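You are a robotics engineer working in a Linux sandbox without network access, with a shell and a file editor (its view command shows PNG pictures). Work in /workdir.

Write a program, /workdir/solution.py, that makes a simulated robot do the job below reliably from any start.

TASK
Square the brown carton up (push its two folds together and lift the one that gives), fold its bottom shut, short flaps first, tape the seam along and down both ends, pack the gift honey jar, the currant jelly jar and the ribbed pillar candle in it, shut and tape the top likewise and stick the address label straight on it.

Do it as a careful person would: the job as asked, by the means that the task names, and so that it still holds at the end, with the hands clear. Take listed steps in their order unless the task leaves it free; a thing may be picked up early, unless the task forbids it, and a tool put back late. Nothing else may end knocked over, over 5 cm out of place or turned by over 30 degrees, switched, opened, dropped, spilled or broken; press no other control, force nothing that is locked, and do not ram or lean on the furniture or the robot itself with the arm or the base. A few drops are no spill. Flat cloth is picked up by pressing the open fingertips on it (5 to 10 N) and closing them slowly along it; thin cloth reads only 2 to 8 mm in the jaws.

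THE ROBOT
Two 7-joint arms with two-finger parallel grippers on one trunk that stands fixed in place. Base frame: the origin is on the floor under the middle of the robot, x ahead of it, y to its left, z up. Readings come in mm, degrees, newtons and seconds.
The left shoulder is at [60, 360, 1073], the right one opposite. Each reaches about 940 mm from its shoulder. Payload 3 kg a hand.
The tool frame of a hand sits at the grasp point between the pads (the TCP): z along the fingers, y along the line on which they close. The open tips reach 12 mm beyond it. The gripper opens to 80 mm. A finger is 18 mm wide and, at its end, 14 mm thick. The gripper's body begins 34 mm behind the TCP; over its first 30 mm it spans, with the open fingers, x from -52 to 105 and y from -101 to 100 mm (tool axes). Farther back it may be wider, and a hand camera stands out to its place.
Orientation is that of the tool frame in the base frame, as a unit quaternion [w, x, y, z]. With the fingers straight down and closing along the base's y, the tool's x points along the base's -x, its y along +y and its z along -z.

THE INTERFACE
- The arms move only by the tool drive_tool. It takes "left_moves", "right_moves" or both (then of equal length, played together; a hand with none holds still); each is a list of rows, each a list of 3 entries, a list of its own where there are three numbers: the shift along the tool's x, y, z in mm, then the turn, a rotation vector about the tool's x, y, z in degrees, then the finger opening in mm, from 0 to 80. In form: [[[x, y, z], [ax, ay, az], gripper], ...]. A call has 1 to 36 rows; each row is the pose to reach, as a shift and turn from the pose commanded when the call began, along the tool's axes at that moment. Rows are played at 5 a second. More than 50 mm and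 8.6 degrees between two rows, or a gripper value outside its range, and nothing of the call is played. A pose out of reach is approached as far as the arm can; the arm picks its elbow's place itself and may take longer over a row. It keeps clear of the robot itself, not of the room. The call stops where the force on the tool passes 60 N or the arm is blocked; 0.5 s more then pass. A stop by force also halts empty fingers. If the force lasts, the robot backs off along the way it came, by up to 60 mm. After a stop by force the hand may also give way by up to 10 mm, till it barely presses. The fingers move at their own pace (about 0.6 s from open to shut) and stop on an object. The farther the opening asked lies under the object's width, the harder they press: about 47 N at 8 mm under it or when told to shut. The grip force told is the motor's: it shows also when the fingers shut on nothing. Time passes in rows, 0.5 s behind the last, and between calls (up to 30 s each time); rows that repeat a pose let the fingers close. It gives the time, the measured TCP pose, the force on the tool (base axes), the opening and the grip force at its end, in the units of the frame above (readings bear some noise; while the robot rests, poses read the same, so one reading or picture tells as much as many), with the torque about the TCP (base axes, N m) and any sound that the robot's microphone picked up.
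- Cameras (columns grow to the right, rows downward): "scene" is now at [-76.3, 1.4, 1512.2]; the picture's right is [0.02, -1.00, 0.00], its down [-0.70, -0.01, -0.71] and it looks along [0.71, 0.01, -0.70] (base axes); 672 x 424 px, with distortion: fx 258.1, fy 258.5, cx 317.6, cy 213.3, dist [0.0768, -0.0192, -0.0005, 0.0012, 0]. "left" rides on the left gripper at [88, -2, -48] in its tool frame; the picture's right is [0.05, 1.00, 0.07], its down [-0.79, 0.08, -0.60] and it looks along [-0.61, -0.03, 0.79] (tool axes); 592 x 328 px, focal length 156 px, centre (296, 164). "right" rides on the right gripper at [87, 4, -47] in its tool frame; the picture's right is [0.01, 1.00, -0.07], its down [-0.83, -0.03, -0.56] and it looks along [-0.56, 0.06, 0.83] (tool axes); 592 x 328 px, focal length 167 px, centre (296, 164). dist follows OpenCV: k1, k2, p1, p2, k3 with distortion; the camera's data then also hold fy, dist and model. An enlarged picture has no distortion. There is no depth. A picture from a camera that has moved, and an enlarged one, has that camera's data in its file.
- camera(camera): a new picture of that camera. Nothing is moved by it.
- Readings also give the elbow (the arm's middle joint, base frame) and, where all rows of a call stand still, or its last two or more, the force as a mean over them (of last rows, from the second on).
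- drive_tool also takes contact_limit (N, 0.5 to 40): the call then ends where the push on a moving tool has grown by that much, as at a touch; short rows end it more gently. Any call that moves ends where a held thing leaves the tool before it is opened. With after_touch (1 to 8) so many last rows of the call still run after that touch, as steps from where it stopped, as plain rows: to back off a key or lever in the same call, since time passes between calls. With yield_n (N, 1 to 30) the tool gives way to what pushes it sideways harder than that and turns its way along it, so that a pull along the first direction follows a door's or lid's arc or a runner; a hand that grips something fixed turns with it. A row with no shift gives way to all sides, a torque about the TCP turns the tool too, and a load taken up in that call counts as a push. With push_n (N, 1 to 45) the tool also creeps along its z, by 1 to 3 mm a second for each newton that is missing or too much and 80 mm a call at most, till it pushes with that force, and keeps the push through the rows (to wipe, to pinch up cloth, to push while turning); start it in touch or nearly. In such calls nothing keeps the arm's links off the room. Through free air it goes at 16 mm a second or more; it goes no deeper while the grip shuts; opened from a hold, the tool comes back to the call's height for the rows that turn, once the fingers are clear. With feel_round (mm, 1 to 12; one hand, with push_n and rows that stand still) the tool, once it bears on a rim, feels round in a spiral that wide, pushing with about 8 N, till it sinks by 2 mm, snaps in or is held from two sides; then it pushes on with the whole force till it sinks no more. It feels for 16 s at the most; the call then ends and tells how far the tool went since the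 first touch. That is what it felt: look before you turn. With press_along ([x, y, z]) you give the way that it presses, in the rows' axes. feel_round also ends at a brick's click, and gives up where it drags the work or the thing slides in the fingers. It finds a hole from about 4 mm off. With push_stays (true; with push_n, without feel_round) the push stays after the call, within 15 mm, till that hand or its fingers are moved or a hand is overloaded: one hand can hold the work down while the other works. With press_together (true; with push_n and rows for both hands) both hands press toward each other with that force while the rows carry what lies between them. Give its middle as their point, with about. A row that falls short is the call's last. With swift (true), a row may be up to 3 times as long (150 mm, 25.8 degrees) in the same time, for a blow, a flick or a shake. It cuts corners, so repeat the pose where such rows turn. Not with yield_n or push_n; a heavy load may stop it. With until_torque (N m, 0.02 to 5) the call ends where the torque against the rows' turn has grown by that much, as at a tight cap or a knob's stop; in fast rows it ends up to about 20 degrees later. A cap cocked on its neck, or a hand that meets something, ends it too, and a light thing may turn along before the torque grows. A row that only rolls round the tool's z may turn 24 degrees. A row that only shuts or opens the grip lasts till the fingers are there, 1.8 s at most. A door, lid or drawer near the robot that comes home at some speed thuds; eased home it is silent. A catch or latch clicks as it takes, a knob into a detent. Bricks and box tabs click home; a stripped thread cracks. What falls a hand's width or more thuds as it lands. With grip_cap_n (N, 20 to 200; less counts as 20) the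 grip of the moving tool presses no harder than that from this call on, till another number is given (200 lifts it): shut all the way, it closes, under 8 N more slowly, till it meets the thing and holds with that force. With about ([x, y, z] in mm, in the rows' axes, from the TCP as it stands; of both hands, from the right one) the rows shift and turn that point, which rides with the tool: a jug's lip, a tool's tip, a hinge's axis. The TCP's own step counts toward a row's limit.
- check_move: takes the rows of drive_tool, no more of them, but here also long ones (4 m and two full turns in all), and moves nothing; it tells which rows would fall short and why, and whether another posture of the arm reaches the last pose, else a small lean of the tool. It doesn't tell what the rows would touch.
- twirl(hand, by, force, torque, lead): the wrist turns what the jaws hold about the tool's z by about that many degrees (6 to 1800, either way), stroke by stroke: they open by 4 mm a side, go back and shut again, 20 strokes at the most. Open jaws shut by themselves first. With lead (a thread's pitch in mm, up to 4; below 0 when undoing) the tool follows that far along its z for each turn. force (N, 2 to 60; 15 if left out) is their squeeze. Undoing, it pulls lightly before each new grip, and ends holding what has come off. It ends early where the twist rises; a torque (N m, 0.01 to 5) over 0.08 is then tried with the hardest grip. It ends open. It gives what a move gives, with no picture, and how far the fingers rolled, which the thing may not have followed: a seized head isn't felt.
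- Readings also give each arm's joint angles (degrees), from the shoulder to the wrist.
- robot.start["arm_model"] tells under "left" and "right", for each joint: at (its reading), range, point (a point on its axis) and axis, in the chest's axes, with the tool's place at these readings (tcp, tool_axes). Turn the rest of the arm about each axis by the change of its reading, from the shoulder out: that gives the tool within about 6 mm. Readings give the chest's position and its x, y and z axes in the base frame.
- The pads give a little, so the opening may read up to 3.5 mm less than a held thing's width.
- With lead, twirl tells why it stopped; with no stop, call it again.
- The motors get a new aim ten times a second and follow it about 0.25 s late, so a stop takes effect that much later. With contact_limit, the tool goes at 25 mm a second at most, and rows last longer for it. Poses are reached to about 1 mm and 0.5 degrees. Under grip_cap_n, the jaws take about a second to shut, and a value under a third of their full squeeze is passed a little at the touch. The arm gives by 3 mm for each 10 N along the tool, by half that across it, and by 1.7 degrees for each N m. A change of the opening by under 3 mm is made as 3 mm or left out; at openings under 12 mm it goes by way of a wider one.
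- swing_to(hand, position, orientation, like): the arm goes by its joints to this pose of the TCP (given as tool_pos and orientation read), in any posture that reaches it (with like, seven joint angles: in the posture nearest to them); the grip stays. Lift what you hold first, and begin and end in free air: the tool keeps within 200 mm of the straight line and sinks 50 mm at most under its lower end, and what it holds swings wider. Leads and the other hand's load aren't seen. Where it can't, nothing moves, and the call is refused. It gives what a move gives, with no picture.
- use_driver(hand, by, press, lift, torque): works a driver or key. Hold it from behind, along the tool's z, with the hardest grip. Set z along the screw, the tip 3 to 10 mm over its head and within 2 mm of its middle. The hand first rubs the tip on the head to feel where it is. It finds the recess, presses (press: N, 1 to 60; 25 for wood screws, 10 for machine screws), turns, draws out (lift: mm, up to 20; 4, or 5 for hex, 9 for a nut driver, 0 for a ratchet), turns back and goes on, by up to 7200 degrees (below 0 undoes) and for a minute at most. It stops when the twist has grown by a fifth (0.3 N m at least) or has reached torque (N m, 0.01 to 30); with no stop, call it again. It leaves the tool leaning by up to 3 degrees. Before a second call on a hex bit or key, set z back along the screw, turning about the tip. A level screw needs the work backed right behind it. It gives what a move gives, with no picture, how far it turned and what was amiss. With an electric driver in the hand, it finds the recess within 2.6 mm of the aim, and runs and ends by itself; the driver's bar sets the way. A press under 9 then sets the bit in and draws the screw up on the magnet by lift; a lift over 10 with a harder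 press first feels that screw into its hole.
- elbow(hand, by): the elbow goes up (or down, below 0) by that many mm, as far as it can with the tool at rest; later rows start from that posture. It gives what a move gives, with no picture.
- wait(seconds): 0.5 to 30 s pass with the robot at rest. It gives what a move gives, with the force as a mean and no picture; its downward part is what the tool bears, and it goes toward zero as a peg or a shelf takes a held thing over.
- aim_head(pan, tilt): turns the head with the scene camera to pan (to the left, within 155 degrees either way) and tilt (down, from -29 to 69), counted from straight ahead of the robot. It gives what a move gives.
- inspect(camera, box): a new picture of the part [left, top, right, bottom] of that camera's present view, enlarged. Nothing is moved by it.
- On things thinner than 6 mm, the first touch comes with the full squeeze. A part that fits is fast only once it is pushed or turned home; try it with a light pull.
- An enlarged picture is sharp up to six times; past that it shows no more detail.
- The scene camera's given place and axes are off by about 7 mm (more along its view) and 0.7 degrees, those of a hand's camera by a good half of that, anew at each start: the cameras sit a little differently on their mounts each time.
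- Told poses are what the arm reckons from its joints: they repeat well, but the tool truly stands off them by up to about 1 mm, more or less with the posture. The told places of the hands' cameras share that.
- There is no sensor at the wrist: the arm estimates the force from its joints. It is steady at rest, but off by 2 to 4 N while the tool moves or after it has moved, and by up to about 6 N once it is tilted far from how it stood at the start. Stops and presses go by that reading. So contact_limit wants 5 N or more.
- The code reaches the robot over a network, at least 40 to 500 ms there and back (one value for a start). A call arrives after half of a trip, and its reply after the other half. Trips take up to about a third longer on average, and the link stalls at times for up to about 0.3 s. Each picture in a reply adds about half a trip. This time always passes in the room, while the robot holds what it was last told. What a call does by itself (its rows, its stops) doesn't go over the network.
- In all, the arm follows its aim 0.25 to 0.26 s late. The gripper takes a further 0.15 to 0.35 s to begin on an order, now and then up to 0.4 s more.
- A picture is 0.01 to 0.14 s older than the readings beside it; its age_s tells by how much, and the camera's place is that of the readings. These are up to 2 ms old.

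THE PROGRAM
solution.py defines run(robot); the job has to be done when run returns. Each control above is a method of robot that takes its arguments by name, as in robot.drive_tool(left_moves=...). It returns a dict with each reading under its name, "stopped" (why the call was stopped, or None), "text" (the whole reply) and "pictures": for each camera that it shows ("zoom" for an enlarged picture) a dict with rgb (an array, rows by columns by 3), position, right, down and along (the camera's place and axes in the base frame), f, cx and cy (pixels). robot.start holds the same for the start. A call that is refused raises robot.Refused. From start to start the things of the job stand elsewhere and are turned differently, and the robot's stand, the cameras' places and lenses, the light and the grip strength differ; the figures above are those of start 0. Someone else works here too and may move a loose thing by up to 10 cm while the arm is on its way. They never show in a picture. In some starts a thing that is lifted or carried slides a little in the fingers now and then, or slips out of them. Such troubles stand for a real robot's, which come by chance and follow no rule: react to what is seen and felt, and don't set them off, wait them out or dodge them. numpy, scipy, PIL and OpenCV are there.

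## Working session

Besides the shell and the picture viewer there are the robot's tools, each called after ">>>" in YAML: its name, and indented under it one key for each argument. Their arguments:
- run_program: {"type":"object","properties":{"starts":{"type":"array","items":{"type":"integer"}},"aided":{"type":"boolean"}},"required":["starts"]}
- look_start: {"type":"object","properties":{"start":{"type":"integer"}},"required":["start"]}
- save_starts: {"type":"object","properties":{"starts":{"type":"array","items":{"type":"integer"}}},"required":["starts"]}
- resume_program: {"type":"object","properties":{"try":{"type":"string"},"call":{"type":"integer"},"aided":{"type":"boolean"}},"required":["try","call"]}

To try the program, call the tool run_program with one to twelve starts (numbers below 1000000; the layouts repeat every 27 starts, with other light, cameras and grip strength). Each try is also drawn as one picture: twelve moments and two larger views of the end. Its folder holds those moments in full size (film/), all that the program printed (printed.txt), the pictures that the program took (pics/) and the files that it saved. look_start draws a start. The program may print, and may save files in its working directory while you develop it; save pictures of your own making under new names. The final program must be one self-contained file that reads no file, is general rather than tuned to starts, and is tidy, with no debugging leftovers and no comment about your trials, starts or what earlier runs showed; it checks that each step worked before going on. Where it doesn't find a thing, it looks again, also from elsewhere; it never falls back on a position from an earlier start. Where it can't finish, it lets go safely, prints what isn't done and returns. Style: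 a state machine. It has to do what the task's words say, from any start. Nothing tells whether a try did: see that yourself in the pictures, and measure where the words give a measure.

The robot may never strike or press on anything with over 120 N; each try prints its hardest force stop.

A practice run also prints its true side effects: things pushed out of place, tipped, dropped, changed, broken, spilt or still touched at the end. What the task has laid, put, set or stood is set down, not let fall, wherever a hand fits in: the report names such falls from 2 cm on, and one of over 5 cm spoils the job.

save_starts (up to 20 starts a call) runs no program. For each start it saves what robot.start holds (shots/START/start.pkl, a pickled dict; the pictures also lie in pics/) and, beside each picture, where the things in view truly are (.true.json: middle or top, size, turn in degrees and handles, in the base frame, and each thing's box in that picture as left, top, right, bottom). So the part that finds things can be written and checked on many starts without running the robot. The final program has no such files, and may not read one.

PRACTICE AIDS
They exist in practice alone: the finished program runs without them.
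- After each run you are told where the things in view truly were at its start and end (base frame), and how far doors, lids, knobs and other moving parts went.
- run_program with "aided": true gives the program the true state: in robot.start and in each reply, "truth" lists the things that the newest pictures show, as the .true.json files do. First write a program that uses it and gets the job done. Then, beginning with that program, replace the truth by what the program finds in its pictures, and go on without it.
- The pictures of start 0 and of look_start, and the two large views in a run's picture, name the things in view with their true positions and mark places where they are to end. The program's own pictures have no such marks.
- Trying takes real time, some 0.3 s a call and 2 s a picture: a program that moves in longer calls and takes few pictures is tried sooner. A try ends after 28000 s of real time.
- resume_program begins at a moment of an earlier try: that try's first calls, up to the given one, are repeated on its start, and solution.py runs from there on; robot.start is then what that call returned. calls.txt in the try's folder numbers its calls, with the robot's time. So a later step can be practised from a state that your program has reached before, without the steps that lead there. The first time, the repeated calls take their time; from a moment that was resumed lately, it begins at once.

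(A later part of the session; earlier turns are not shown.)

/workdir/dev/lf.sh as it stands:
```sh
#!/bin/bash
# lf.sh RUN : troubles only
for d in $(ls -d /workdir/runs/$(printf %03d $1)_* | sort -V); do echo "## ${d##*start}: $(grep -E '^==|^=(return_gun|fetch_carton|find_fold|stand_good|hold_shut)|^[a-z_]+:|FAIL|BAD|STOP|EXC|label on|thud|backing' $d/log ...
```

>>> run_program:
  starts: [196,198,204,205,207,208,216,217,218,219,220,221]
  aided: true

```text
start 196: the program ran to its end; ended at 1683 s after 670 calls; force stops 0; side effects: none; picture: runs/124_start196/film.png
truly, at the start (base frame, mm): brown carton middle [686.0, -234.0, 750.0], turned -86.0 degrees; gift honey jar middle [621.0, -4.0, 783.0], turned 41.0 degrees; brown carton inside top [644.0, -236.0, 832.0], turned -86.0 degrees; currant jelly jar middle [726.0, -41.0, 783.0], turned -114.0 degrees; ribbed pillar candle middle [714.0, 130.0, 778.0], turned -4.0 degrees; address label middle [861.0, 44.0, 823.0], turned -103.0 degrees; brown carton front bottom flap middle [598.0, -239.0, 750.0], turned to 0.0 degrees (shut 90.0, open 0.0); brown carton back bottom flap middle [608.0, -399.0, 759.0], turned to 0.0 degrees (shut 90.0, open 0.0); brown carton left bottom flap middle [600.0, -209.0, 757.0], turned to 0.0 degrees (shut 90.0, open 0.0); brown carton left wall middle [684.0, -204.0, 757.0], turned to 2.0 degrees (shut 90.0, open 0.0); brown carton back wall middle [696.0, -393.0, 759.0], turned to 178.0 degrees (shut 90.0, open 0.0)
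truly, at the end (base frame, mm): brown carton middle [720.0, -81.0, 798.0], turned -30.0 degrees; gift honey jar middle [722.0, -185.0, 790.0], turned 32.0 degrees; currant jelly jar middle [636.0, -140.0, 790.0], turned 151.0 degrees; ribbed pillar candle middle [700.0, -116.0, 782.0], turned -13.0 degrees; address label middle [694.0, -117.0, 848.0], turned -120.0 degrees
truly, parts that move: brown carton front bottom flap turns from 90 (shut) to 0 (open) degrees: 0 at the start, -134.9 to 90.3 on the way, 90 at the end; brown carton back bottom flap turns from 90 (shut) to 0 (open) degrees: 0 at the start, -4.2 to 90.3 on the way, 90 at the end; brown carton left bottom flap turns from 90 (shut) to 0 (open) degrees: 0 at the start, -1.3 to 112.3 on the way, 89.7 at the end; brown carton left wall turns from 90 (shut) to 0 (open) degrees: 2 at the start, 2 to 135 on the way, 88.4 at the end; brown carton back wall turns from 90 (shut) to 0 (open) degrees: 178 at the start, 45 to 178 on the way, 91.6 at the end; brown carton left top flap turns from 90 (shut) to 0 (open) degrees: 0 at the start, -32.5 to 101 on the way, 89.9 at the end; brown carton front top flap turns from 90 (shut) to 0 (open) degrees: 0 at the start, -98 to 90.3 on the way, 90.2 at the end; brown carton right bottom flap turns from 90 (shut) to 0 (open) degrees: -0 at the start, -0 to 113 on the way, 89.7 at the end

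start 198: the program ran to its end; ended at 471 s after 228 calls; force stops 0; side effects: none; picture: runs/124_start198/film.png
truly, at the start (base frame, mm): brown carton middle [688.0, -39.0, 732.0], turned -86.0 degrees; gift honey jar middle [807.0, 313.0, 765.0], turned -30.0 degrees; brown carton inside top [646.0, -42.0, 814.0], turned -86.0 degrees; currant jelly jar middle [709.0, 159.0, 765.0], turned -72.0 degrees; ribbed pillar candle middle [638.0, 316.0, 760.0], turned -141.0 degrees; address label middle [903.0, 125.0, 805.0], turned -94.0 degrees; brown carton back bottom flap middle [611.0, -204.0, 741.0], turned to 0.0 degrees (shut 90.0, open 0.0); brown carton front bottom flap middle [599.0, -45.0, 732.0], turned to 0.0 degrees (shut 90.0, open 0.0); brown carton left bottom flap middle [601.0, -15.0, 739.0], turned to 0.0 degrees (shut 90.0, open 0.0); brown carton back wall middle [699.0, -198.0, 741.0], turned to 178.0 degrees (shut 90.0, open 0.0); brown carton left wall middle [686.0, -9.0, 739.0], turned to 2.0 degrees (shut 90.0, open 0.0); brown carton back top flap middle [788.0, -192.0, 741.0], turned to 0.0 degrees (shut 90.0, open 0.0); brown carton left top flap middle [770.0, -2.0, 739.0], turned to 0.0 degrees (shut 90.0, open 0.0); brown carton front top flap middle [776.0, -32.0, 732.0], turned to 0.0 degrees (shut 90.0, open 0.0)
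truly, at the end (base frame, mm): brown carton middle [657.0, -206.0, 859.0], turned -29.0 degrees; gift honey jar middle [807.0, 313.0, 765.0], turned -30.0 degrees; brown carton inside top [697.0, -135.0, 901.0], turned -29.0 degrees; currant jelly jar middle [757.0, 195.0, 765.0], turned -72.0 degrees; ribbed pillar candle middle [638.0, 316.0, 760.0], turned -141.0 degrees; address label middle [903.0, 125.0, 805.0], turned -94.0 degrees
truly, parts that move: brown carton back bottom flap turns from 90 (shut) to 0 (open) degrees: 0 at the start, -5.8 to 90.3 on the way, 53 at the end; brown carton front bottom flap turns from 90 (shut) to 0 (open) degrees: 0 at the start, -135 to 90.3 on the way, 35.5 at the end; brown carton left bottom flap turns from 90 (shut) to 0 (open) degrees: 0 at the start, -0.6 to 116.1 on the way, 88.3 at the end; brown carton back wall turns from 90 (shut) to 0 (open) degrees: 178 at the start, 45 to 178 on the way, 92.2 at the end; brown carton left wall turns from 90 (shut) to 0 (open) degrees: 2 at the start, 2 to 135 on the way, 87.8 at the end; brown carton back top flap turns from 90 (shut) to 0 (open) degrees: 0 at the start, -0.4 to 2.9 on the way, 0.3 at the end; brown carton left top flap turns from 90 (shut) to 0 (open) degrees: 0 at the start, 0 to 0 on the way, -0 at the end; brown carton front top flap turns from 90 (shut) to 0 (open) degrees: 0 at the start, -2.8 to 1.7 on the way, 1.1 at the end

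start 204: the program ran to its end; ended at 1317 s after 625 calls; force stops 0; side effects: none; picture: runs/124_start204/film.png
truly, at the start (base frame, mm): brown carton middle [647.0, -114.0, 738.0], turned -91.0 degrees; gift honey jar middle [637.0, 263.0, 771.0], turned 73.0 degrees; brown carton inside top [605.0, -113.0, 820.0], turned -91.0 degrees; currant jelly jar middle [774.0, 178.0, 771.0], turned 115.0 degrees; ribbed pillar candle middle [675.0, 74.0, 766.0], turned 143.0 degrees; address label middle [853.0, 103.0, 811.0], turned -93.0 degrees; brown carton back bottom flap middle [556.0, -272.0, 748.0], turned to 0.0 degrees (shut 90.0, open 0.0); brown carton front bottom flap middle [558.0, -113.0, 738.0], turned to 0.0 degrees (shut 90.0, open 0.0); brown carton back wall middle [644.0, -274.0, 748.0], turned to 178.0 degrees (shut 90.0, open 0.0); brown carton left bottom flap middle [563.0, -82.0, 745.0], turned to 0.0 degrees (shut 90.0, open 0.0); parcel string ball middle [806.0, 387.0, 766.0], turned -64.0 degrees; brown carton left wall middle [648.0, -84.0, 745.0], turned to 2.0 degrees (shut 90.0, open 0.0); brown carton back top flap middle [733.0, -276.0, 748.0], turned to 0.0 degrees (shut 90.0, open 0.0); brown carton front top flap middle [736.0, -116.0, 738.0], turned to 0.0 degrees (shut 90.0, open 0.0); brown carton left top flap middle [733.0, -86.0, 745.0], turned to 0.0 degrees (shut 90.0, open 0.0); label feeder middle [879.0, 102.0, 774.0], turned -93.0 degrees
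truly, at the end (base frame, mm): brown carton middle [725.0, -76.0, 786.0], turned -28.0 degrees; gift honey jar middle [721.0, -181.0, 778.0], turned -120.0 degrees; brown carton inside top [686.0, -148.0, 744.0], turned -28.0 degrees; currant jelly jar middle [647.0, -130.0, 778.0], turned 103.0 degrees; ribbed pillar candle middle [708.0, -111.0, 770.0], turned 133.0 degrees; address label middle [701.0, -113.0, 836.0], turned -118.0 degrees
truly, parts that move: brown carton back bottom flap turns from 90 (shut) to 0 (open) degrees: 0 at the start, -5.2 to 90.3 on the way, 90 at the end; brown carton front bottom flap turns from 90 (shut) to 0 (open) degrees: 0 at the start, -135.5 to 90.3 on the way, 90 at the end; brown carton back wall turns from 90 (shut) to 0 (open) degrees: 178 at the start, 45 to 178 on the way, 91.9 at the end; brown carton left bottom flap turns from 90 (shut) to 0 (open) degrees: 0 at the start, -0.8 to 116.1 on the way, 89.7 at the end; brown carton left wall turns from 90 (shut) to 0 (open) degrees: 2 at the start, 2 to 135 on the way, 88.1 at the end; brown carton back top flap turns from 90 (shut) to 0 (open) degrees: 0 at the start, -135.3 to 90.3 on the way, 90.1 at the end; brown carton front top flap turns from 90 (shut) to 0 (open) degrees: 0 at the start, -97.9 to 90.3 on the way, 90.2 at the end; brown carton left top flap turns from 90 (shut) to 0 (open) degrees: 0 at the start, -33.7 to 101 on the way, 89.9 at the end

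start 205: the program ran to its end; ended at 1323 s after 649 calls; force stops 0; side effects: none; picture: runs/124_start205/film.png
truly, at the start (base frame, mm): gift honey jar middle [879.0, 52.0, 783.0], turned -95.0 degrees; brown carton inside top [694.0, -212.0, 832.0], turned -116.0 degrees; currant jelly jar middle [790.0, 117.0, 783.0], turned 24.0 degrees; ribbed pillar candle middle [643.0, 31.0, 778.0], turned 88.0 degrees; address label middle [853.0, -47.0, 823.0], turned -97.0 degrees; brown carton back bottom flap middle [582.0, -335.0, 759.0], turned to 0.0 degrees (shut 90.0, open 0.0); brown carton right bottom flap middle [572.0, -364.0, 753.0], turned to -0.0 degrees (shut 90.0, open 0.0); parcel string ball middle [777.0, 263.0, 778.0], turned -141.0 degrees; brown carton back wall middle [661.0, -374.0, 759.0], turned to 178.0 degrees (shut 90.0, open 0.0); brown carton front bottom flap middle [652.0, -192.0, 750.0], turned to 0.0 degrees (shut 90.0, open 0.0); brown carton left bottom flap middle [669.0, -166.0, 757.0], turned to 0.0 degrees (shut 90.0, open 0.0); label feeder middle [878.0, -49.0, 786.0], turned -97.0 degrees; brown carton left wall middle [745.0, -204.0, 757.0], turned to 2.0 degrees (shut 90.0, open 0.0); brown carton back top flap middle [741.0, -414.0, 759.0], turned to 0.0 degrees (shut 90.0, open 0.0)
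truly, at the end (base frame, mm): brown carton middle [695.0, -115.0, 798.0], turned -30.0 degrees; gift honey jar middle [614.0, -170.0, 790.0], turned -62.0 degrees; brown carton inside top [655.0, -186.0, 756.0], turned -30.0 degrees; currant jelly jar middle [694.0, -216.0, 790.0], turned -165.0 degrees; ribbed pillar candle middle [676.0, -150.0, 782.0], turned 78.0 degrees; address label middle [670.0, -150.0, 848.0], turned -119.0 degrees
truly, parts that move: brown carton back bottom flap turns from 90 (shut) to 0 (open) degrees: 0 at the start, -5.4 to 90.3 on the way, 90 at the end; brown carton right bottom flap turns from 90 (shut) to 0 (open) degrees: -0 at the start, -0 to 113.3 on the way, 89.7 at the end; brown carton back wall turns from 90 (shut) to 0 (open) degrees: 178 at the start, 45 to 178 on the way, 91.8 at the end; brown carton front bottom flap turns from 90 (shut) to 0 (open) degrees: 0 at the start, -132.9 to 90.3 on the way, 90 at the end; brown carton left bottom flap turns from 90 (shut) to 0 (open) degrees: 0 at the start, 0 to 115.3 on the way, 89.7 at the end; brown carton left wall turns from 90 (shut) to 0 (open) degrees: 2 at the start, 2 to 135 on the way, 88.2 at the end; brown carton back top flap turns from 90 (shut) to 0 (open) degrees: 0 at the start, -133.7 to 90.3 on the way, 90.1 at the end; brown carton left top flap turns from 90 (shut) to 0 (open) degrees: 0 at the start, -28.4 to 101 on the way, 89.9 at the end

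start 207: the program ran to its end; ended at 1263 s after 557 calls; force stops 0; side effects: none; picture: runs/124_start207/film.png
truly, at the start (base frame, mm): brown carton middle [665.0, -23.0, 740.0], turned -82.0 degrees; gift honey jar middle [597.0, 284.0, 774.0], turned -7.0 degrees; brown carton inside top [623.0, -29.0, 822.0], turned -82.0 degrees; currant jelly jar middle [688.0, 265.0, 774.0], turned 118.0 degrees; ribbed pillar candle middle [762.0, 195.0, 769.0], turned -109.0 degrees; address label middle [863.0, 104.0, 814.0], turned -89.0 degrees; brown carton back bottom flap middle [600.0, -194.0, 750.0], turned to 0.0 degrees (shut 90.0, open 0.0); brown carton front bottom flap middle [577.0, -36.0, 740.0], turned to 0.0 degrees (shut 90.0, open 0.0); brown carton left bottom flap middle [576.0, -5.0, 747.0], turned to 0.0 degrees (shut 90.0, open 0.0); brown carton back wall middle [688.0, -181.0, 750.0], turned to 178.0 degrees (shut 90.0, open 0.0); brown carton left wall middle [660.0, 7.0, 747.0], turned to 2.0 degrees (shut 90.0, open 0.0); parcel string ball middle [775.0, 404.0, 769.0], turned -121.0 degrees; brown carton left top flap middle [744.0, 19.0, 747.0], turned to 0.0 degrees (shut 90.0, open 0.0); brown carton back top flap middle [775.0, -168.0, 750.0], turned to 0.0 degrees (shut 90.0, open 0.0); brown carton front top flap middle [753.0, -10.0, 740.0], turned to 0.0 degrees (shut 90.0, open 0.0)
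truly, at the end (base frame, mm): brown carton middle [716.0, -78.0, 788.0], turned -30.0 degrees; gift honey jar middle [711.0, -179.0, 781.0], turned 161.0 degrees; brown carton inside top [676.0, -149.0, 746.0], turned -30.0 degrees; currant jelly jar middle [635.0, -137.0, 781.0], turned 108.0 degrees; ribbed pillar candle middle [699.0, -117.0, 772.0], turned -118.0 degrees; address label middle [689.0, -114.0, 839.0], turned -119.0 degrees
truly, parts that move: brown carton back bottom flap turns from 90 (shut) to 0 (open) degrees: 0 at the start, -6.3 to 90.3 on the way, 90 at the end; brown carton front bottom flap turns from 90 (shut) to 0 (open) degrees: 0 at the start, -133.1 to 90.3 on the way, 90 at the end; brown carton left bottom flap turns from 90 (shut) to 0 (open) degrees: 0 at the start, -0.4 to 111.7 on the way, 89.7 at the end; brown carton back wall turns from 90 (shut) to 0 (open) degrees: 178 at the start, 45 to 178 on the way, 91.8 at the end; brown carton left wall turns from 90 (shut) to 0 (open) degrees: 2 at the start, 2 to 135 on the way, 88.2 at the end; brown carton left top flap turns from 90 (shut) to 0 (open) degrees: 0 at the start, -30.3 to 101 on the way, 89.9 at the end; brown carton back top flap turns from 90 (shut) to 0 (open) degrees: 0 at the start, -135.2 to 90.3 on the way, 90.1 at the end; brown carton front top flap turns from 90 (shut) to 0 (open) degrees: 0 at the start, -97.8 to 90.3 on the way, 90.2 at the end

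start 208: the program ran to its end; ended at 1339 s after 603 calls; force stops 0; side effects: none; picture: runs/124_start208/film.png
truly, at the start (base frame, mm): brown carton middle [751.0, -224.0, 734.0], turned -84.0 degrees; gift honey jar middle [690.0, 101.0, 767.0], turned 62.0 degrees; brown carton inside top [709.0, -229.0, 816.0], turned -84.0 degrees; currant jelly jar middle [613.0, 121.0, 767.0], turned 20.0 degrees; ribbed pillar candle middle [641.0, -17.0, 762.0], turned 103.0 degrees; address label middle [803.0, 31.0, 808.0], turned -90.0 degrees; brown carton front bottom flap middle [663.0, -234.0, 734.0], turned to 0.0 degrees (shut 90.0, open 0.0); brown carton left bottom flap middle [663.0, -204.0, 741.0], turned to 0.0 degrees (shut 90.0, open 0.0); brown carton back bottom flap middle [681.0, -393.0, 744.0], turned to 0.0 degrees (shut 90.0, open 0.0); label feeder middle [829.0, 31.0, 770.0], turned -90.0 degrees; brown carton left wall middle [748.0, -194.0, 741.0], turned to 2.0 degrees (shut 90.0, open 0.0); brown carton back wall middle [769.0, -383.0, 744.0], turned to 178.0 degrees (shut 90.0, open 0.0); parcel string ball middle [812.0, 302.0, 762.0], turned -83.0 degrees
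truly, at the end (base frame, mm): brown carton middle [722.0, -79.0, 782.0], turned -31.0 degrees; gift honey jar middle [640.0, -132.0, 774.0], turned 14.0 degrees; brown carton inside top [680.0, -149.0, 740.0], turned -31.0 degrees; currant jelly jar middle [719.0, -181.0, 774.0], turned 16.0 degrees; ribbed pillar candle middle [701.0, -114.0, 766.0], turned 101.0 degrees; address label middle [695.0, -115.0, 832.0], turned -120.0 degrees
truly, parts that move: brown carton front bottom flap turns from 90 (shut) to 0 (open) degrees: 0 at the start, -131.8 to 90.3 on the way, 90 at the end; brown carton left bottom flap turns from 90 (shut) to 0 (open) degrees: 0 at the start, -0.6 to 113.1 on the way, 89.7 at the end; brown carton back bottom flap turns from 90 (shut) to 0 (open) degrees: 0 at the start, -4.9 to 90.3 on the way, 90 at the end; brown carton left wall turns from 90 (shut) to 0 (open) degrees: 2 at the start, 2 to 135 on the way, 88.1 at the end; brown carton back wall turns from 90 (shut) to 0 (open) degrees: 178 at the start, 45 to 178 on the way, 91.9 at the end; brown carton left top flap turns from 90 (shut) to 0 (open) degrees: 0 at the start, -42.4 to 101 on the way, 89.9 at the end; brown carton right bottom flap turns from 90 (shut) to 0 (open) degrees: -0 at the start, -0 to 112 on the way, 89.7 at the end; brown carton back top flap turns from 90 (shut) to 0 (open) degrees: 0 at the start, -133.3 to 90.3 on the way, 90.1 at the end

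start 216: the program ran to its end; ended at 1229 s after 596 calls; force stops 0; side effects: none; picture: runs/124_start216/film.png
truly, at the start (base frame, mm): brown carton middle [772.0, -215.0, 745.0], turned -96.0 degrees; gift honey jar middle [678.0, 147.0, 778.0], turned 37.0 degrees; brown carton inside top [730.0, -211.0, 826.0], turned -96.0 degrees; currant jelly jar middle [652.0, -59.0, 778.0], turned 50.0 degrees; ribbed pillar candle middle [758.0, 200.0, 773.0], turned -77.0 degrees; address label middle [835.0, 16.0, 818.0], turned -85.0 degrees; parcel string ball middle [819.0, 265.0, 773.0], turned -55.0 degrees; label feeder middle [861.0, 18.0, 780.0], turned -85.0 degrees; brown carton back bottom flap middle [666.0, -365.0, 754.0], turned to 0.0 degrees (shut 90.0, open 0.0); brown carton front bottom flap middle [683.0, -206.0, 745.0], turned to 0.0 degrees (shut 90.0, open 0.0); brown carton left bottom flap middle [691.0, -176.0, 751.0], turned to 0.0 degrees (shut 90.0, open 0.0); brown carton right bottom flap middle [667.0, -395.0, 747.0], turned to -0.0 degrees (shut 90.0, open 0.0); brown carton back wall middle [755.0, -374.0, 754.0], turned to 178.0 degrees (shut 90.0, open 0.0); brown paper reel middle [1053.0, 195.0, 843.0], turned -26.0 degrees; brown carton left wall middle [775.0, -185.0, 751.0], turned to 2.0 degrees (shut 90.0, open 0.0)
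truly, at the end (base frame, mm): brown carton middle [720.0, -85.0, 793.0], turned -29.0 degrees; gift honey jar middle [639.0, -142.0, 785.0], turned 34.0 degrees; currant jelly jar middle [719.0, -185.0, 785.0], turned 47.0 degrees; ribbed pillar candle middle [701.0, -121.0, 776.0], turned -78.0 degrees; address label middle [695.0, -121.0, 843.0], turned -119.0 degrees
truly, parts that move: brown carton back bottom flap turns from 90 (shut) to 0 (open) degrees: 0 at the start, -5.6 to 90.3 on the way, 90 at the end; brown carton front bottom flap turns from 90 (shut) to 0 (open) degrees: 0 at the start, -134.4 to 90.3 on the way, 90 at the end; brown carton left bottom flap turns from 90 (shut) to 0 (open) degrees: 0 at the start, -0.3 to 113.1 on the way, 89.7 at the end; brown carton right bottom flap turns from 90 (shut) to 0 (open) degrees: -0 at the start, -0 to 114.7 on the way, 89.7 at the end; brown carton back wall turns from 90 (shut) to 0 (open) degrees: 178 at the start, 45 to 178 on the way, 91.2 at the end; brown carton left wall turns from 90 (shut) to 0 (open) degrees: 2 at the start, 2 to 135 on the way, 88.8 at the end; brown carton back top flap turns from 90 (shut) to 0 (open) degrees: 0 at the start, -130.4 to 90.3 on the way, 90.1 at the end; brown carton front top flap turns from 90 (shut) to 0 (open) degrees: 0 at the start, -100.2 to 90.3 on the way, 90.2 at the end

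start 217: the program ran to its end; ended at 836 s after 388 calls; force stops 0; side effects: none; picture: runs/124_start217/film.png
truly, at the start (base frame, mm): brown carton middle [719.0, -215.0, 745.0], turned -92.0 degrees; gift honey jar middle [610.0, 0.0, 779.0], turned -150.0 degrees; brown carton inside top [677.0, -214.0, 827.0], turned -92.0 degrees; currant jelly jar middle [874.0, 180.0, 779.0], turned -144.0 degrees; ribbed pillar candle middle [697.0, 44.0, 774.0], turned -92.0 degrees; address label middle [831.0, 14.0, 819.0], turned -125.0 degrees; brown carton back bottom flap middle [626.0, -372.0, 755.0], turned to 0.0 degrees (shut 90.0, open 0.0); brown carton front bottom flap middle [630.0, -212.0, 745.0], turned to 0.0 degrees (shut 90.0, open 0.0); brown carton left bottom flap middle [635.0, -182.0, 752.0], turned to 0.0 degrees (shut 90.0, open 0.0); parcel string ball middle [766.0, 198.0, 774.0], turned -38.0 degrees; brown carton back wall middle [715.0, -375.0, 755.0], turned to 178.0 degrees (shut 90.0, open 0.0); brown carton left wall middle [720.0, -185.0, 752.0], turned to 2.0 degrees (shut 90.0, open 0.0); brown carton back top flap middle [804.0, -377.0, 755.0], turned to 0.0 degrees (shut 90.0, open 0.0)
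truly, at the end (base frame, mm): brown carton middle [702.0, -86.0, 793.0], turned -27.0 degrees; gift honey jar middle [707.0, -189.0, 786.0], turned -151.0 degrees; brown carton inside top [665.0, -158.0, 751.0], turned -27.0 degrees; currant jelly jar middle [874.0, 180.0, 779.0], turned -144.0 degrees; ribbed pillar candle middle [761.0, 40.0, 774.0], turned -106.0 degrees; address label middle [831.0, 14.0, 819.0], turned -125.0 degrees
truly, parts that move: brown carton back bottom flap turns from 90 (shut) to 0 (open) degrees: 0 at the start, -3.5 to 90.3 on the way, 90 at the end; brown carton front bottom flap turns from 90 (shut) to 0 (open) degrees: 0 at the start, -134.8 to 90.3 on the way, 90 at the end; brown carton left bottom flap turns from 90 (shut) to 0 (open) degrees: 0 at the start, -1.4 to 115.8 on the way, 89.7 at the end; brown carton back wall turns from 90 (shut) to 0 (open) degrees: 178 at the start, 45 to 178 on the way, 90.8 at the end; brown carton left wall turns from 90 (shut) to 0 (open) degrees: 2 at the start, 2 to 135 on the way, 89.2 at the end; brown carton back top flap turns from 90 (shut) to 0 (open) degrees: 0 at the start, -135.5 to 1.4 on the way, -72 at the end; brown carton left top flap turns from 90 (shut) to 0 (open) degrees: 0 at the start, -43.2 to 21.4 on the way, -19.3 at the end; brown carton front top flap turns from 90 (shut) to 0 (open) degrees: 0 at the start, -101.2 to 1.1 on the way, -51.4 at the end

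start 218: the program ran to its end; ended at 547 s after 264 calls; force stops 0; side effects: none; picture: runs/124_start218/film.png
truly, at the start (base frame, mm): brown carton middle [696.0, -253.0, 751.0], turned -98.0 degrees; gift honey jar middle [735.0, -83.0, 784.0], turned 71.0 degrees; brown carton inside top [654.0, -247.0, 833.0], turned -98.0 degrees; currant jelly jar middle [754.0, 133.0, 784.0], turned 48.0 degrees; ribbed pillar candle middle [701.0, 3.0, 779.0], turned 50.0 degrees; address label middle [849.0, 11.0, 825.0], turned -117.0 degrees; brown carton back bottom flap middle [585.0, -399.0, 761.0], turned to 0.0 degrees (shut 90.0, open 0.0); brown carton front bottom flap middle [608.0, -240.0, 751.0], turned to 0.0 degrees (shut 90.0, open 0.0); brown carton left bottom flap middle [616.0, -211.0, 758.0], turned to 0.0 degrees (shut 90.0, open 0.0); brown carton back wall middle [673.0, -411.0, 761.0], turned to 178.0 degrees (shut 90.0, open 0.0); brown carton left wall middle [700.0, -223.0, 758.0], turned to 2.0 degrees (shut 90.0, open 0.0); brown carton back top flap middle [761.0, -424.0, 761.0], turned to 0.0 degrees (shut 90.0, open 0.0); brown carton left top flap middle [784.0, -236.0, 758.0], turned to 0.0 degrees (shut 90.0, open 0.0)
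truly, at the end (base frame, mm): brown carton middle [637.0, -196.0, 878.0], turned -29.0 degrees; gift honey jar middle [665.0, 89.0, 784.0], turned 71.0 degrees; brown carton inside top [677.0, -125.0, 920.0], turned -29.0 degrees; currant jelly jar middle [754.0, 133.0, 784.0], turned 48.0 degrees; ribbed pillar candle middle [582.0, 156.0, 779.0], turned 50.0 degrees; address label middle [849.0, 11.0, 825.0], turned -117.0 degrees
truly, parts that move: brown carton back bottom flap turns from 90 (shut) to 0 (open) degrees: 0 at the start, -5.9 to 90.3 on the way, 53 at the end; brown carton front bottom flap turns from 90 (shut) to 0 (open) degrees: 0 at the start, -133.4 to 90.3 on the way, 36.5 at the end; brown carton left bottom flap turns from 90 (shut) to 0 (open) degrees: 0 at the start, -0.5 to 115.9 on the way, 88.3 at the end; brown carton back wall turns from 90 (shut) to 0 (open) degrees: 178 at the start, 45 to 178 on the way, 92.1 at the end; brown carton left wall turns from 90 (shut) to 0 (open) degrees: 2 at the start, 2 to 135 on the way, 87.9 at the end; brown carton back top flap turns from 90 (shut) to 0 (open) degrees: 0 at the start, -1 to 3.1 on the way, 0.5 at the end; brown carton left top flap turns from 90 (shut) to 0 (open) degrees: 0 at the start, 0 to 0.5 on the way, 0.4 at the end; brown carton front top flap turns from 90 (shut) to 0 (open) degrees: 0 at the start, -2.7 to 8 on the way, 1.3 at the end

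start 219: the program ran to its end; ended at 1310 s after 623 calls; force stops 0; side effects: none; picture: runs/124_start219/film.png
truly, at the start (base frame, mm): gift honey jar middle [690.0, -37.0, 774.0], turned 170.0 degrees; brown carton inside top [639.0, -245.0, 823.0], turned -79.0 degrees; currant jelly jar middle [639.0, 101.0, 774.0], turned -45.0 degrees; ribbed pillar candle middle [598.0, 13.0, 769.0], turned 45.0 degrees; address label middle [861.0, -31.0, 815.0], turned -98.0 degrees; brown carton front bottom flap middle [593.0, -254.0, 741.0], turned to 0.0 degrees (shut 90.0, open 0.0); brown carton left bottom flap middle [591.0, -224.0, 748.0], turned to 0.0 degrees (shut 90.0, open 0.0); brown carton back bottom flap middle [625.0, -411.0, 751.0], turned to 0.0 degrees (shut 90.0, open 0.0); brown carton left wall middle [674.0, -207.0, 748.0], turned to 2.0 degrees (shut 90.0, open 0.0); brown carton back wall middle [712.0, -393.0, 751.0], turned to 178.0 degrees (shut 90.0, open 0.0)
truly, at the end (base frame, mm): brown carton middle [712.0, -98.0, 789.0], turned -28.0 degrees; gift honey jar middle [632.0, -157.0, 782.0], turned 161.0 degrees; currant jelly jar middle [712.0, -202.0, 782.0], turned -11.0 degrees; ribbed pillar candle middle [695.0, -132.0, 773.0], turned 81.0 degrees; address label middle [688.0, -132.0, 840.0], turned -118.0 degrees
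truly, parts that move: brown carton front bottom flap turns from 90 (shut) to 0 (open) degrees: 0 at the start, -135.1 to 90.3 on the way, 90 at the end; brown carton left bottom flap turns from 90 (shut) to 0 (open) degrees: 0 at the start, -0.3 to 117.7 on the way, 89.7 at the end; brown carton back bottom flap turns from 90 (shut) to 0 (open) degrees: 0 at the start, -4.3 to 90.3 on the way, 90 at the end; brown carton left wall turns from 90 (shut) to 0 (open) degrees: 2 at the start, 2 to 135 on the way, 88.5 at the end; brown carton back wall turns from 90 (shut) to 0 (open) degrees: 178 at the start, 45 to 178 on the way, 91.5 at the end; brown carton left top flap turns from 90 (shut) to 0 (open) degrees: 0 at the start, -30.6 to 101 on the way, 89.9 at the end; brown carton front top flap turns from 90 (shut) to 0 (open) degrees: 0 at the start, -98.2 to 90.3 on the way, 90.2 at the end; brown carton right bottom flap turns from 90 (shut) to 0 (open) degrees: -0 at the start, -0 to 112 on the way, 89.7 at the end

start 220: the program ran to its end; ended at 1308 s after 597 calls; force stops 0; side effects: none; picture: runs/124_start220/film.png
truly, at the start (base frame, mm): brown carton middle [705.0, -210.0, 742.0], turned -73.0 degrees; gift honey jar middle [625.0, 153.0, 775.0], turned -2.0 degrees; brown carton inside top [665.0, -223.0, 823.0], turned -73.0 degrees; currant jelly jar middle [647.0, 36.0, 775.0], turned -65.0 degrees; ribbed pillar candle middle [747.0, 154.0, 770.0], turned -5.0 degrees; address label middle [799.0, 15.0, 815.0], turned -82.0 degrees; parcel string ball middle [755.0, 330.0, 770.0], turned -30.0 degrees; brown carton left bottom flap middle [615.0, -207.0, 748.0], turned to 0.0 degrees (shut 90.0, open 0.0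); brown carton front bottom flap middle [620.0, -237.0, 742.0], turned to 0.0 degrees (shut 90.0, open 0.0); brown carton left wall middle [696.0, -182.0, 748.0], turned to 2.0 degrees (shut 90.0, open 0.0); brown carton back bottom flap middle [668.0, -390.0, 751.0], turned to 0.0 degrees (shut 90.0, open 0.0); label feeder middle [825.0, 18.0, 777.0], turned -82.0 degrees; brown carton back wall middle [753.0, -363.0, 751.0], turned to 178.0 degrees (shut 90.0, open 0.0); brown carton left top flap middle [777.0, -156.0, 748.0], turned to 0.0 degrees (shut 90.0, open 0.0); brown carton front top flap middle [790.0, -184.0, 742.0], turned to 0.0 degrees (shut 90.0, open 0.0)
truly, at the end (base frame, mm): brown carton middle [706.0, -114.0, 790.0], turned -30.0 degrees; gift honey jar middle [705.0, -219.0, 782.0], turned -4.0 degrees; brown carton inside top [665.0, -185.0, 748.0], turned -30.0 degrees; currant jelly jar middle [623.0, -170.0, 782.0], turned -66.0 degrees; ribbed pillar candle middle [689.0, -147.0, 773.0], turned -6.0 degrees; address label middle [682.0, -150.0, 840.0], turned -120.0 degrees
truly, parts that move: brown carton left bottom flap turns from 90 (shut) to 0 (open) degrees: 0 at the start, -0.6 to 115 on the way, 89.7 at the end; brown carton front bottom flap turns from 90 (shut) to 0 (open) degrees: 0 at the start, -135.3 to 90.3 on the way, 90 at the end; brown carton left wall turns from 90 (shut) to 0 (open) degrees: 2 at the start, 2 to 135 on the way, 88.3 at the end; brown carton back bottom flap turns from 90 (shut) to 0 (open) degrees: 0 at the start, -4.8 to 90.3 on the way, 90 at the end; brown carton back wall turns from 90 (shut) to 0 (open) degrees: 178 at the start, 45 to 178 on the way, 91.7 at the end; brown carton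 left top flap turns from 90 (shut) to 0 (open) degrees: 0 at the start, -40.8 to 101 on the way, 89.9 at the end; brown carton front top flap turns from 90 (shut) to 0 (open) degrees: 0 at the start, -99.1 to 90.3 on the way, 90.2 at the end; brown carton right bottom flap turns from 90 (shut) to 0 (open) degrees: -0 at the start, -0 to 111.9 on the way, 89.7 at the end

start 221: the program ran to its end; ended at 1406 s after 746 calls; force stops 0; side effects: none; picture: runs/124_start221/film.png
truly, at the start (base frame, mm): brown carton middle [770.0, -205.0, 750.0], turned -103.0 degrees; gift honey jar middle [814.0, 135.0, 783.0], turned 177.0 degrees; brown carton inside top [729.0, -196.0, 831.0], turned -103.0 degrees; currant jelly jar middle [656.0, 23.0, 783.0], turned 64.0 degrees; ribbed pillar candle middle [703.0, 75.0, 778.0], turned -101.0 degrees; address label middle [830.0, 26.0, 823.0], turned -85.0 degrees; parcel string ball middle [796.0, 331.0, 778.0], turned -116.0 degrees; brown carton back bottom flap middle [648.0, -341.0, 759.0], turned to 0.0 degrees (shut 90.0, open 0.0); label feeder middle [856.0, 28.0, 785.0], turned -85.0 degrees; brown carton front bottom flap middle [684.0, -185.0, 750.0], turned to 0.0 degrees (shut 90.0, open 0.0); brown carton right bottom flap middle [645.0, -372.0, 752.0], turned to -0.0 degrees (shut 90.0, open 0.0); brown carton left bottom flap middle [694.0, -157.0, 756.0], turned to 0.0 degrees (shut 90.0, open 0.0); brown carton back wall middle [735.0, -361.0, 759.0], turned to 178.0 degrees (shut 90.0, open 0.0); brown carton left wall middle [777.0, -176.0, 756.0], turned to 2.0 degrees (shut 90.0, open 0.0)
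truly, at the end (base frame, mm): brown carton middle [718.0, -94.0, 798.0], turned -29.0 degrees; gift honey jar middle [634.0, -135.0, 790.0], turned 80.0 degrees; brown carton inside top [678.0, -165.0, 756.0], turned -29.0 degrees; currant jelly jar middle [717.0, -195.0, 790.0], turned -122.0 degrees; ribbed pillar candle middle [702.0, -128.0, 781.0], turned -105.0 degrees; address label middle [703.0, -133.0, 848.0], turned -118.0 degrees
truly, parts that move: brown carton back bottom flap turns from 90 (shut) to 0 (open) degrees: 0 at the start, -5.2 to 90.3 on the way, 90 at the end; brown carton front bottom flap turns from 90 (shut) to 0 (open) degrees: 0 at the start, -135.7 to 90.3 on the way, 90 at the end; brown carton right bottom flap turns from 90 (shut) to 0 (open) degrees: -0 at the start, -0 to 111.9 on the way, 89.7 at the end; brown carton left bottom flap turns from 90 (shut) to 0 (open) degrees: 0 at the start, -1.1 to 113.4 on the way, 89.7 at the end; brown carton back wall turns from 90 (shut) to 0 (open) degrees: 178 at the start, 45 to 178 on the way, 91.5 at the end; brown carton left wall turns from 90 (shut) to 0 (open) degrees: 2 at the start, 2 to 135 on the way, 88.5 at the end; brown carton back top flap turns from 90 (shut) to 0 (open) degrees: 0 at the start, -135 to 90.3 on the way, 90.1 at the end; brown carton front top flap turns from 90 (shut) to 0 (open) degrees: 0 at the start, -99.7 to 90.3 on the way, 90.2 at the end
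```

```bash
cd /workdir/dev; ./lf.sh 124 170
```

```text
## 196:  [72] carry:16 l 720,-27,915 F1,-0,1 g32 STOP row 5 (left hand): the held thing left the tool; the commanded pose is now clear_way: stopped in row 5 (left hand): the held thing left the tool; the comm ['self.move_aside(min(self.in_way, key=lambda g'] @72 =stand_good@90 [521] fetch_gun:17 r 698,-629,926 F0,0,-1 g0 heard: thud STOP row 8 (right hand): the held thing left the tool; the commanded pose is no fetch_gun: stopped in row 8 (right hand): the held thing left the tool; the com ['bot.both(script["lift"], step=20)'] @521 =return_gun@528 label on lid -0,-2,0 turn 0.0 == end @668 t=1679 
## 198:  [190] climb:4 r 852,-220,1046 F-0,-3,-3 g0 heard: thud STOP row 12 (right hand): the held thing left the tool; the commanded pose is n tape: stopped in row 12 (right hand): the held thing left the tool; the command ['run.climb()'] @190 gun ? FAIL gun ? FAIL find_gun: the tape gun is not to be seen ['self.gun = gun = self.eyes.seek("right", self'] @204 gun ? FAIL gun ? FAIL find_gun: the tape gun is not to be seen ['self.gun = gun = self.eyes.seek("right", self'] @213 gun ? FAIL gun ? FAIL find_gun: the tape gun is not to be seen ['self.gun = gun = self.eyes.seek("right", self'] @222 == end @225 t=470 
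## 204: tape: the gun has slid far out of the jaws ['require(run.slid < 38, "the gun has slid far '] @456 check_tape: the seam is not taped all along ['require(eyes.is_shut(self.box) and eyes.seam_'] @472 label on lid 1,-0,0 turn -0.2 == end @623 t=1315 
## 205:  label on lid -1,-0,0 turn 0.3 == end @647 t=1321 
## 207:  [149] fetch_gun:17 r 770,-500,836 F-2,-0,1 g0 STOP row 4 (right hand): the held thing left the tool; the commanded pose is no fetch_gun: stopped in row 4 (right hand): the held thing left the tool; the com ['bot.both(script["lift"], step=20)'] @149 good jel [609.0, -158.0, 781.0]0 FAIL label on lid -2,-1,0 turn 0.1 == end @555 t=1261 
## 208: feel_table: the right hand finds nothing firm to press on ['bot.bear("right", 12)'] @27 good hon [690.0, 101.0, 767.0]0 FAIL label on lid -1,-1,0 turn 0.5 == end @601 t=1337 
## 216:  label on lid -1,-1,0 turn -0.1 == end @594 t=1227 
## 217:  good pil [761.0, 40.0, 774.0]0 FAIL clear_way: the pillar candle is not in the jaws ['self.move_aside(min(self.in_way, key=lambda g'] @71 pack: the arms cannot reach the work ['self.move_aside(waiting[-1])'] @369 pack: the arms cannot reach the work ['self.move_aside(waiting[-1])'] @376 pack: the arms cannot reach the work ['self.move_aside(waiting[-1])'] @383 == end @386 t=835 
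## 218:  [232] fetch_gun:18 r 623,-349,1065 F-1,3,-1 g25 heard: thud [233] bear:6 l 604,-95,944 F-0,2,5 g36 STOP row 1 (right hand): the held thing left the tool; the commanded pose is no tape: stopped in row 1 (right hand): the held thing left the tool; the commande ['bot.bear("left", run.HOLD)'] @233 gun ? FAIL gun ? FAIL find_gun: the tape gun is not to be seen ['self.gun = gun = self.eyes.seek("right", self'] @245 gun ? FAIL gun ? FAIL find_gun: the tape gun is not to be seen ['self.gun = gun = self.eyes.seek("right", self'] @252 gun ? FAIL gun ? FAIL find_gun: the tape gun is not to be seen ['self.gun = gun = self.eyes.seek("right", self'] @259 == end @262 t=546 
## 219: pack: the jelly jar is not in the jaws ['self.carry(good, place, scripts)'] @368 label on lid -1,1,0 turn 0.1 == end @620 t=1308 
## 220:  label on lid 2,-0,0 turn -0.0 == end @595 t=1305 
## 221:  [44] carry:16 l 655,20,899 F0,0,2 g33 STOP row 4 (left hand): the held thing left the tool; the commanded pose is now clear_way: stopped in row 4 (left hand): the held thing left the tool; the comm ['self.move_aside(min(self.in_way, key=lambda g'] @44 label on lid 8,1,0 turn 0.6 == end @744 t=1405 
```

```bash
cd /workdir/runs; ls 124_start198/film | tail -4; ls 124_start198/pics | tail -30 | tr '\n' ' '; cd ../dev; python mont.py -c 2 -w 700 $(ls ../runs/124_start198/film/*.png | tail -2) $(ls ../runs/124_start218/film/*.png | tail -2)
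```

```text
08_262s.png
09_325s.png
10_414s.png
11_471s.png
212_zoom.json 212_zoom.png 240_zoom.json 240_zoom.png 241_zoom.json 241_zoom.png 243_zoom.json 243_zoom.png 244_zoom.json 244_zoom.png 249_zoom.json 249_zoom.png 250_zoom.json 250_zoom.png 252_zoom.json 252_zoom.png 253_zoom.json 253_zoom.png 259_zoom.json 259_zoom.png 260_zoom.json 260_zoom.png 262_zoom.json 262_zoom.png 263_zoom.json 263_zoom.png 268_scene.json 268_scene.png 269_zoom.json 269_zoom.png /workdir/runs/124_start220 (1400, 874) ['10_414s.png', '11_471s.png', '10_472s.png', '11_547s.png']
```

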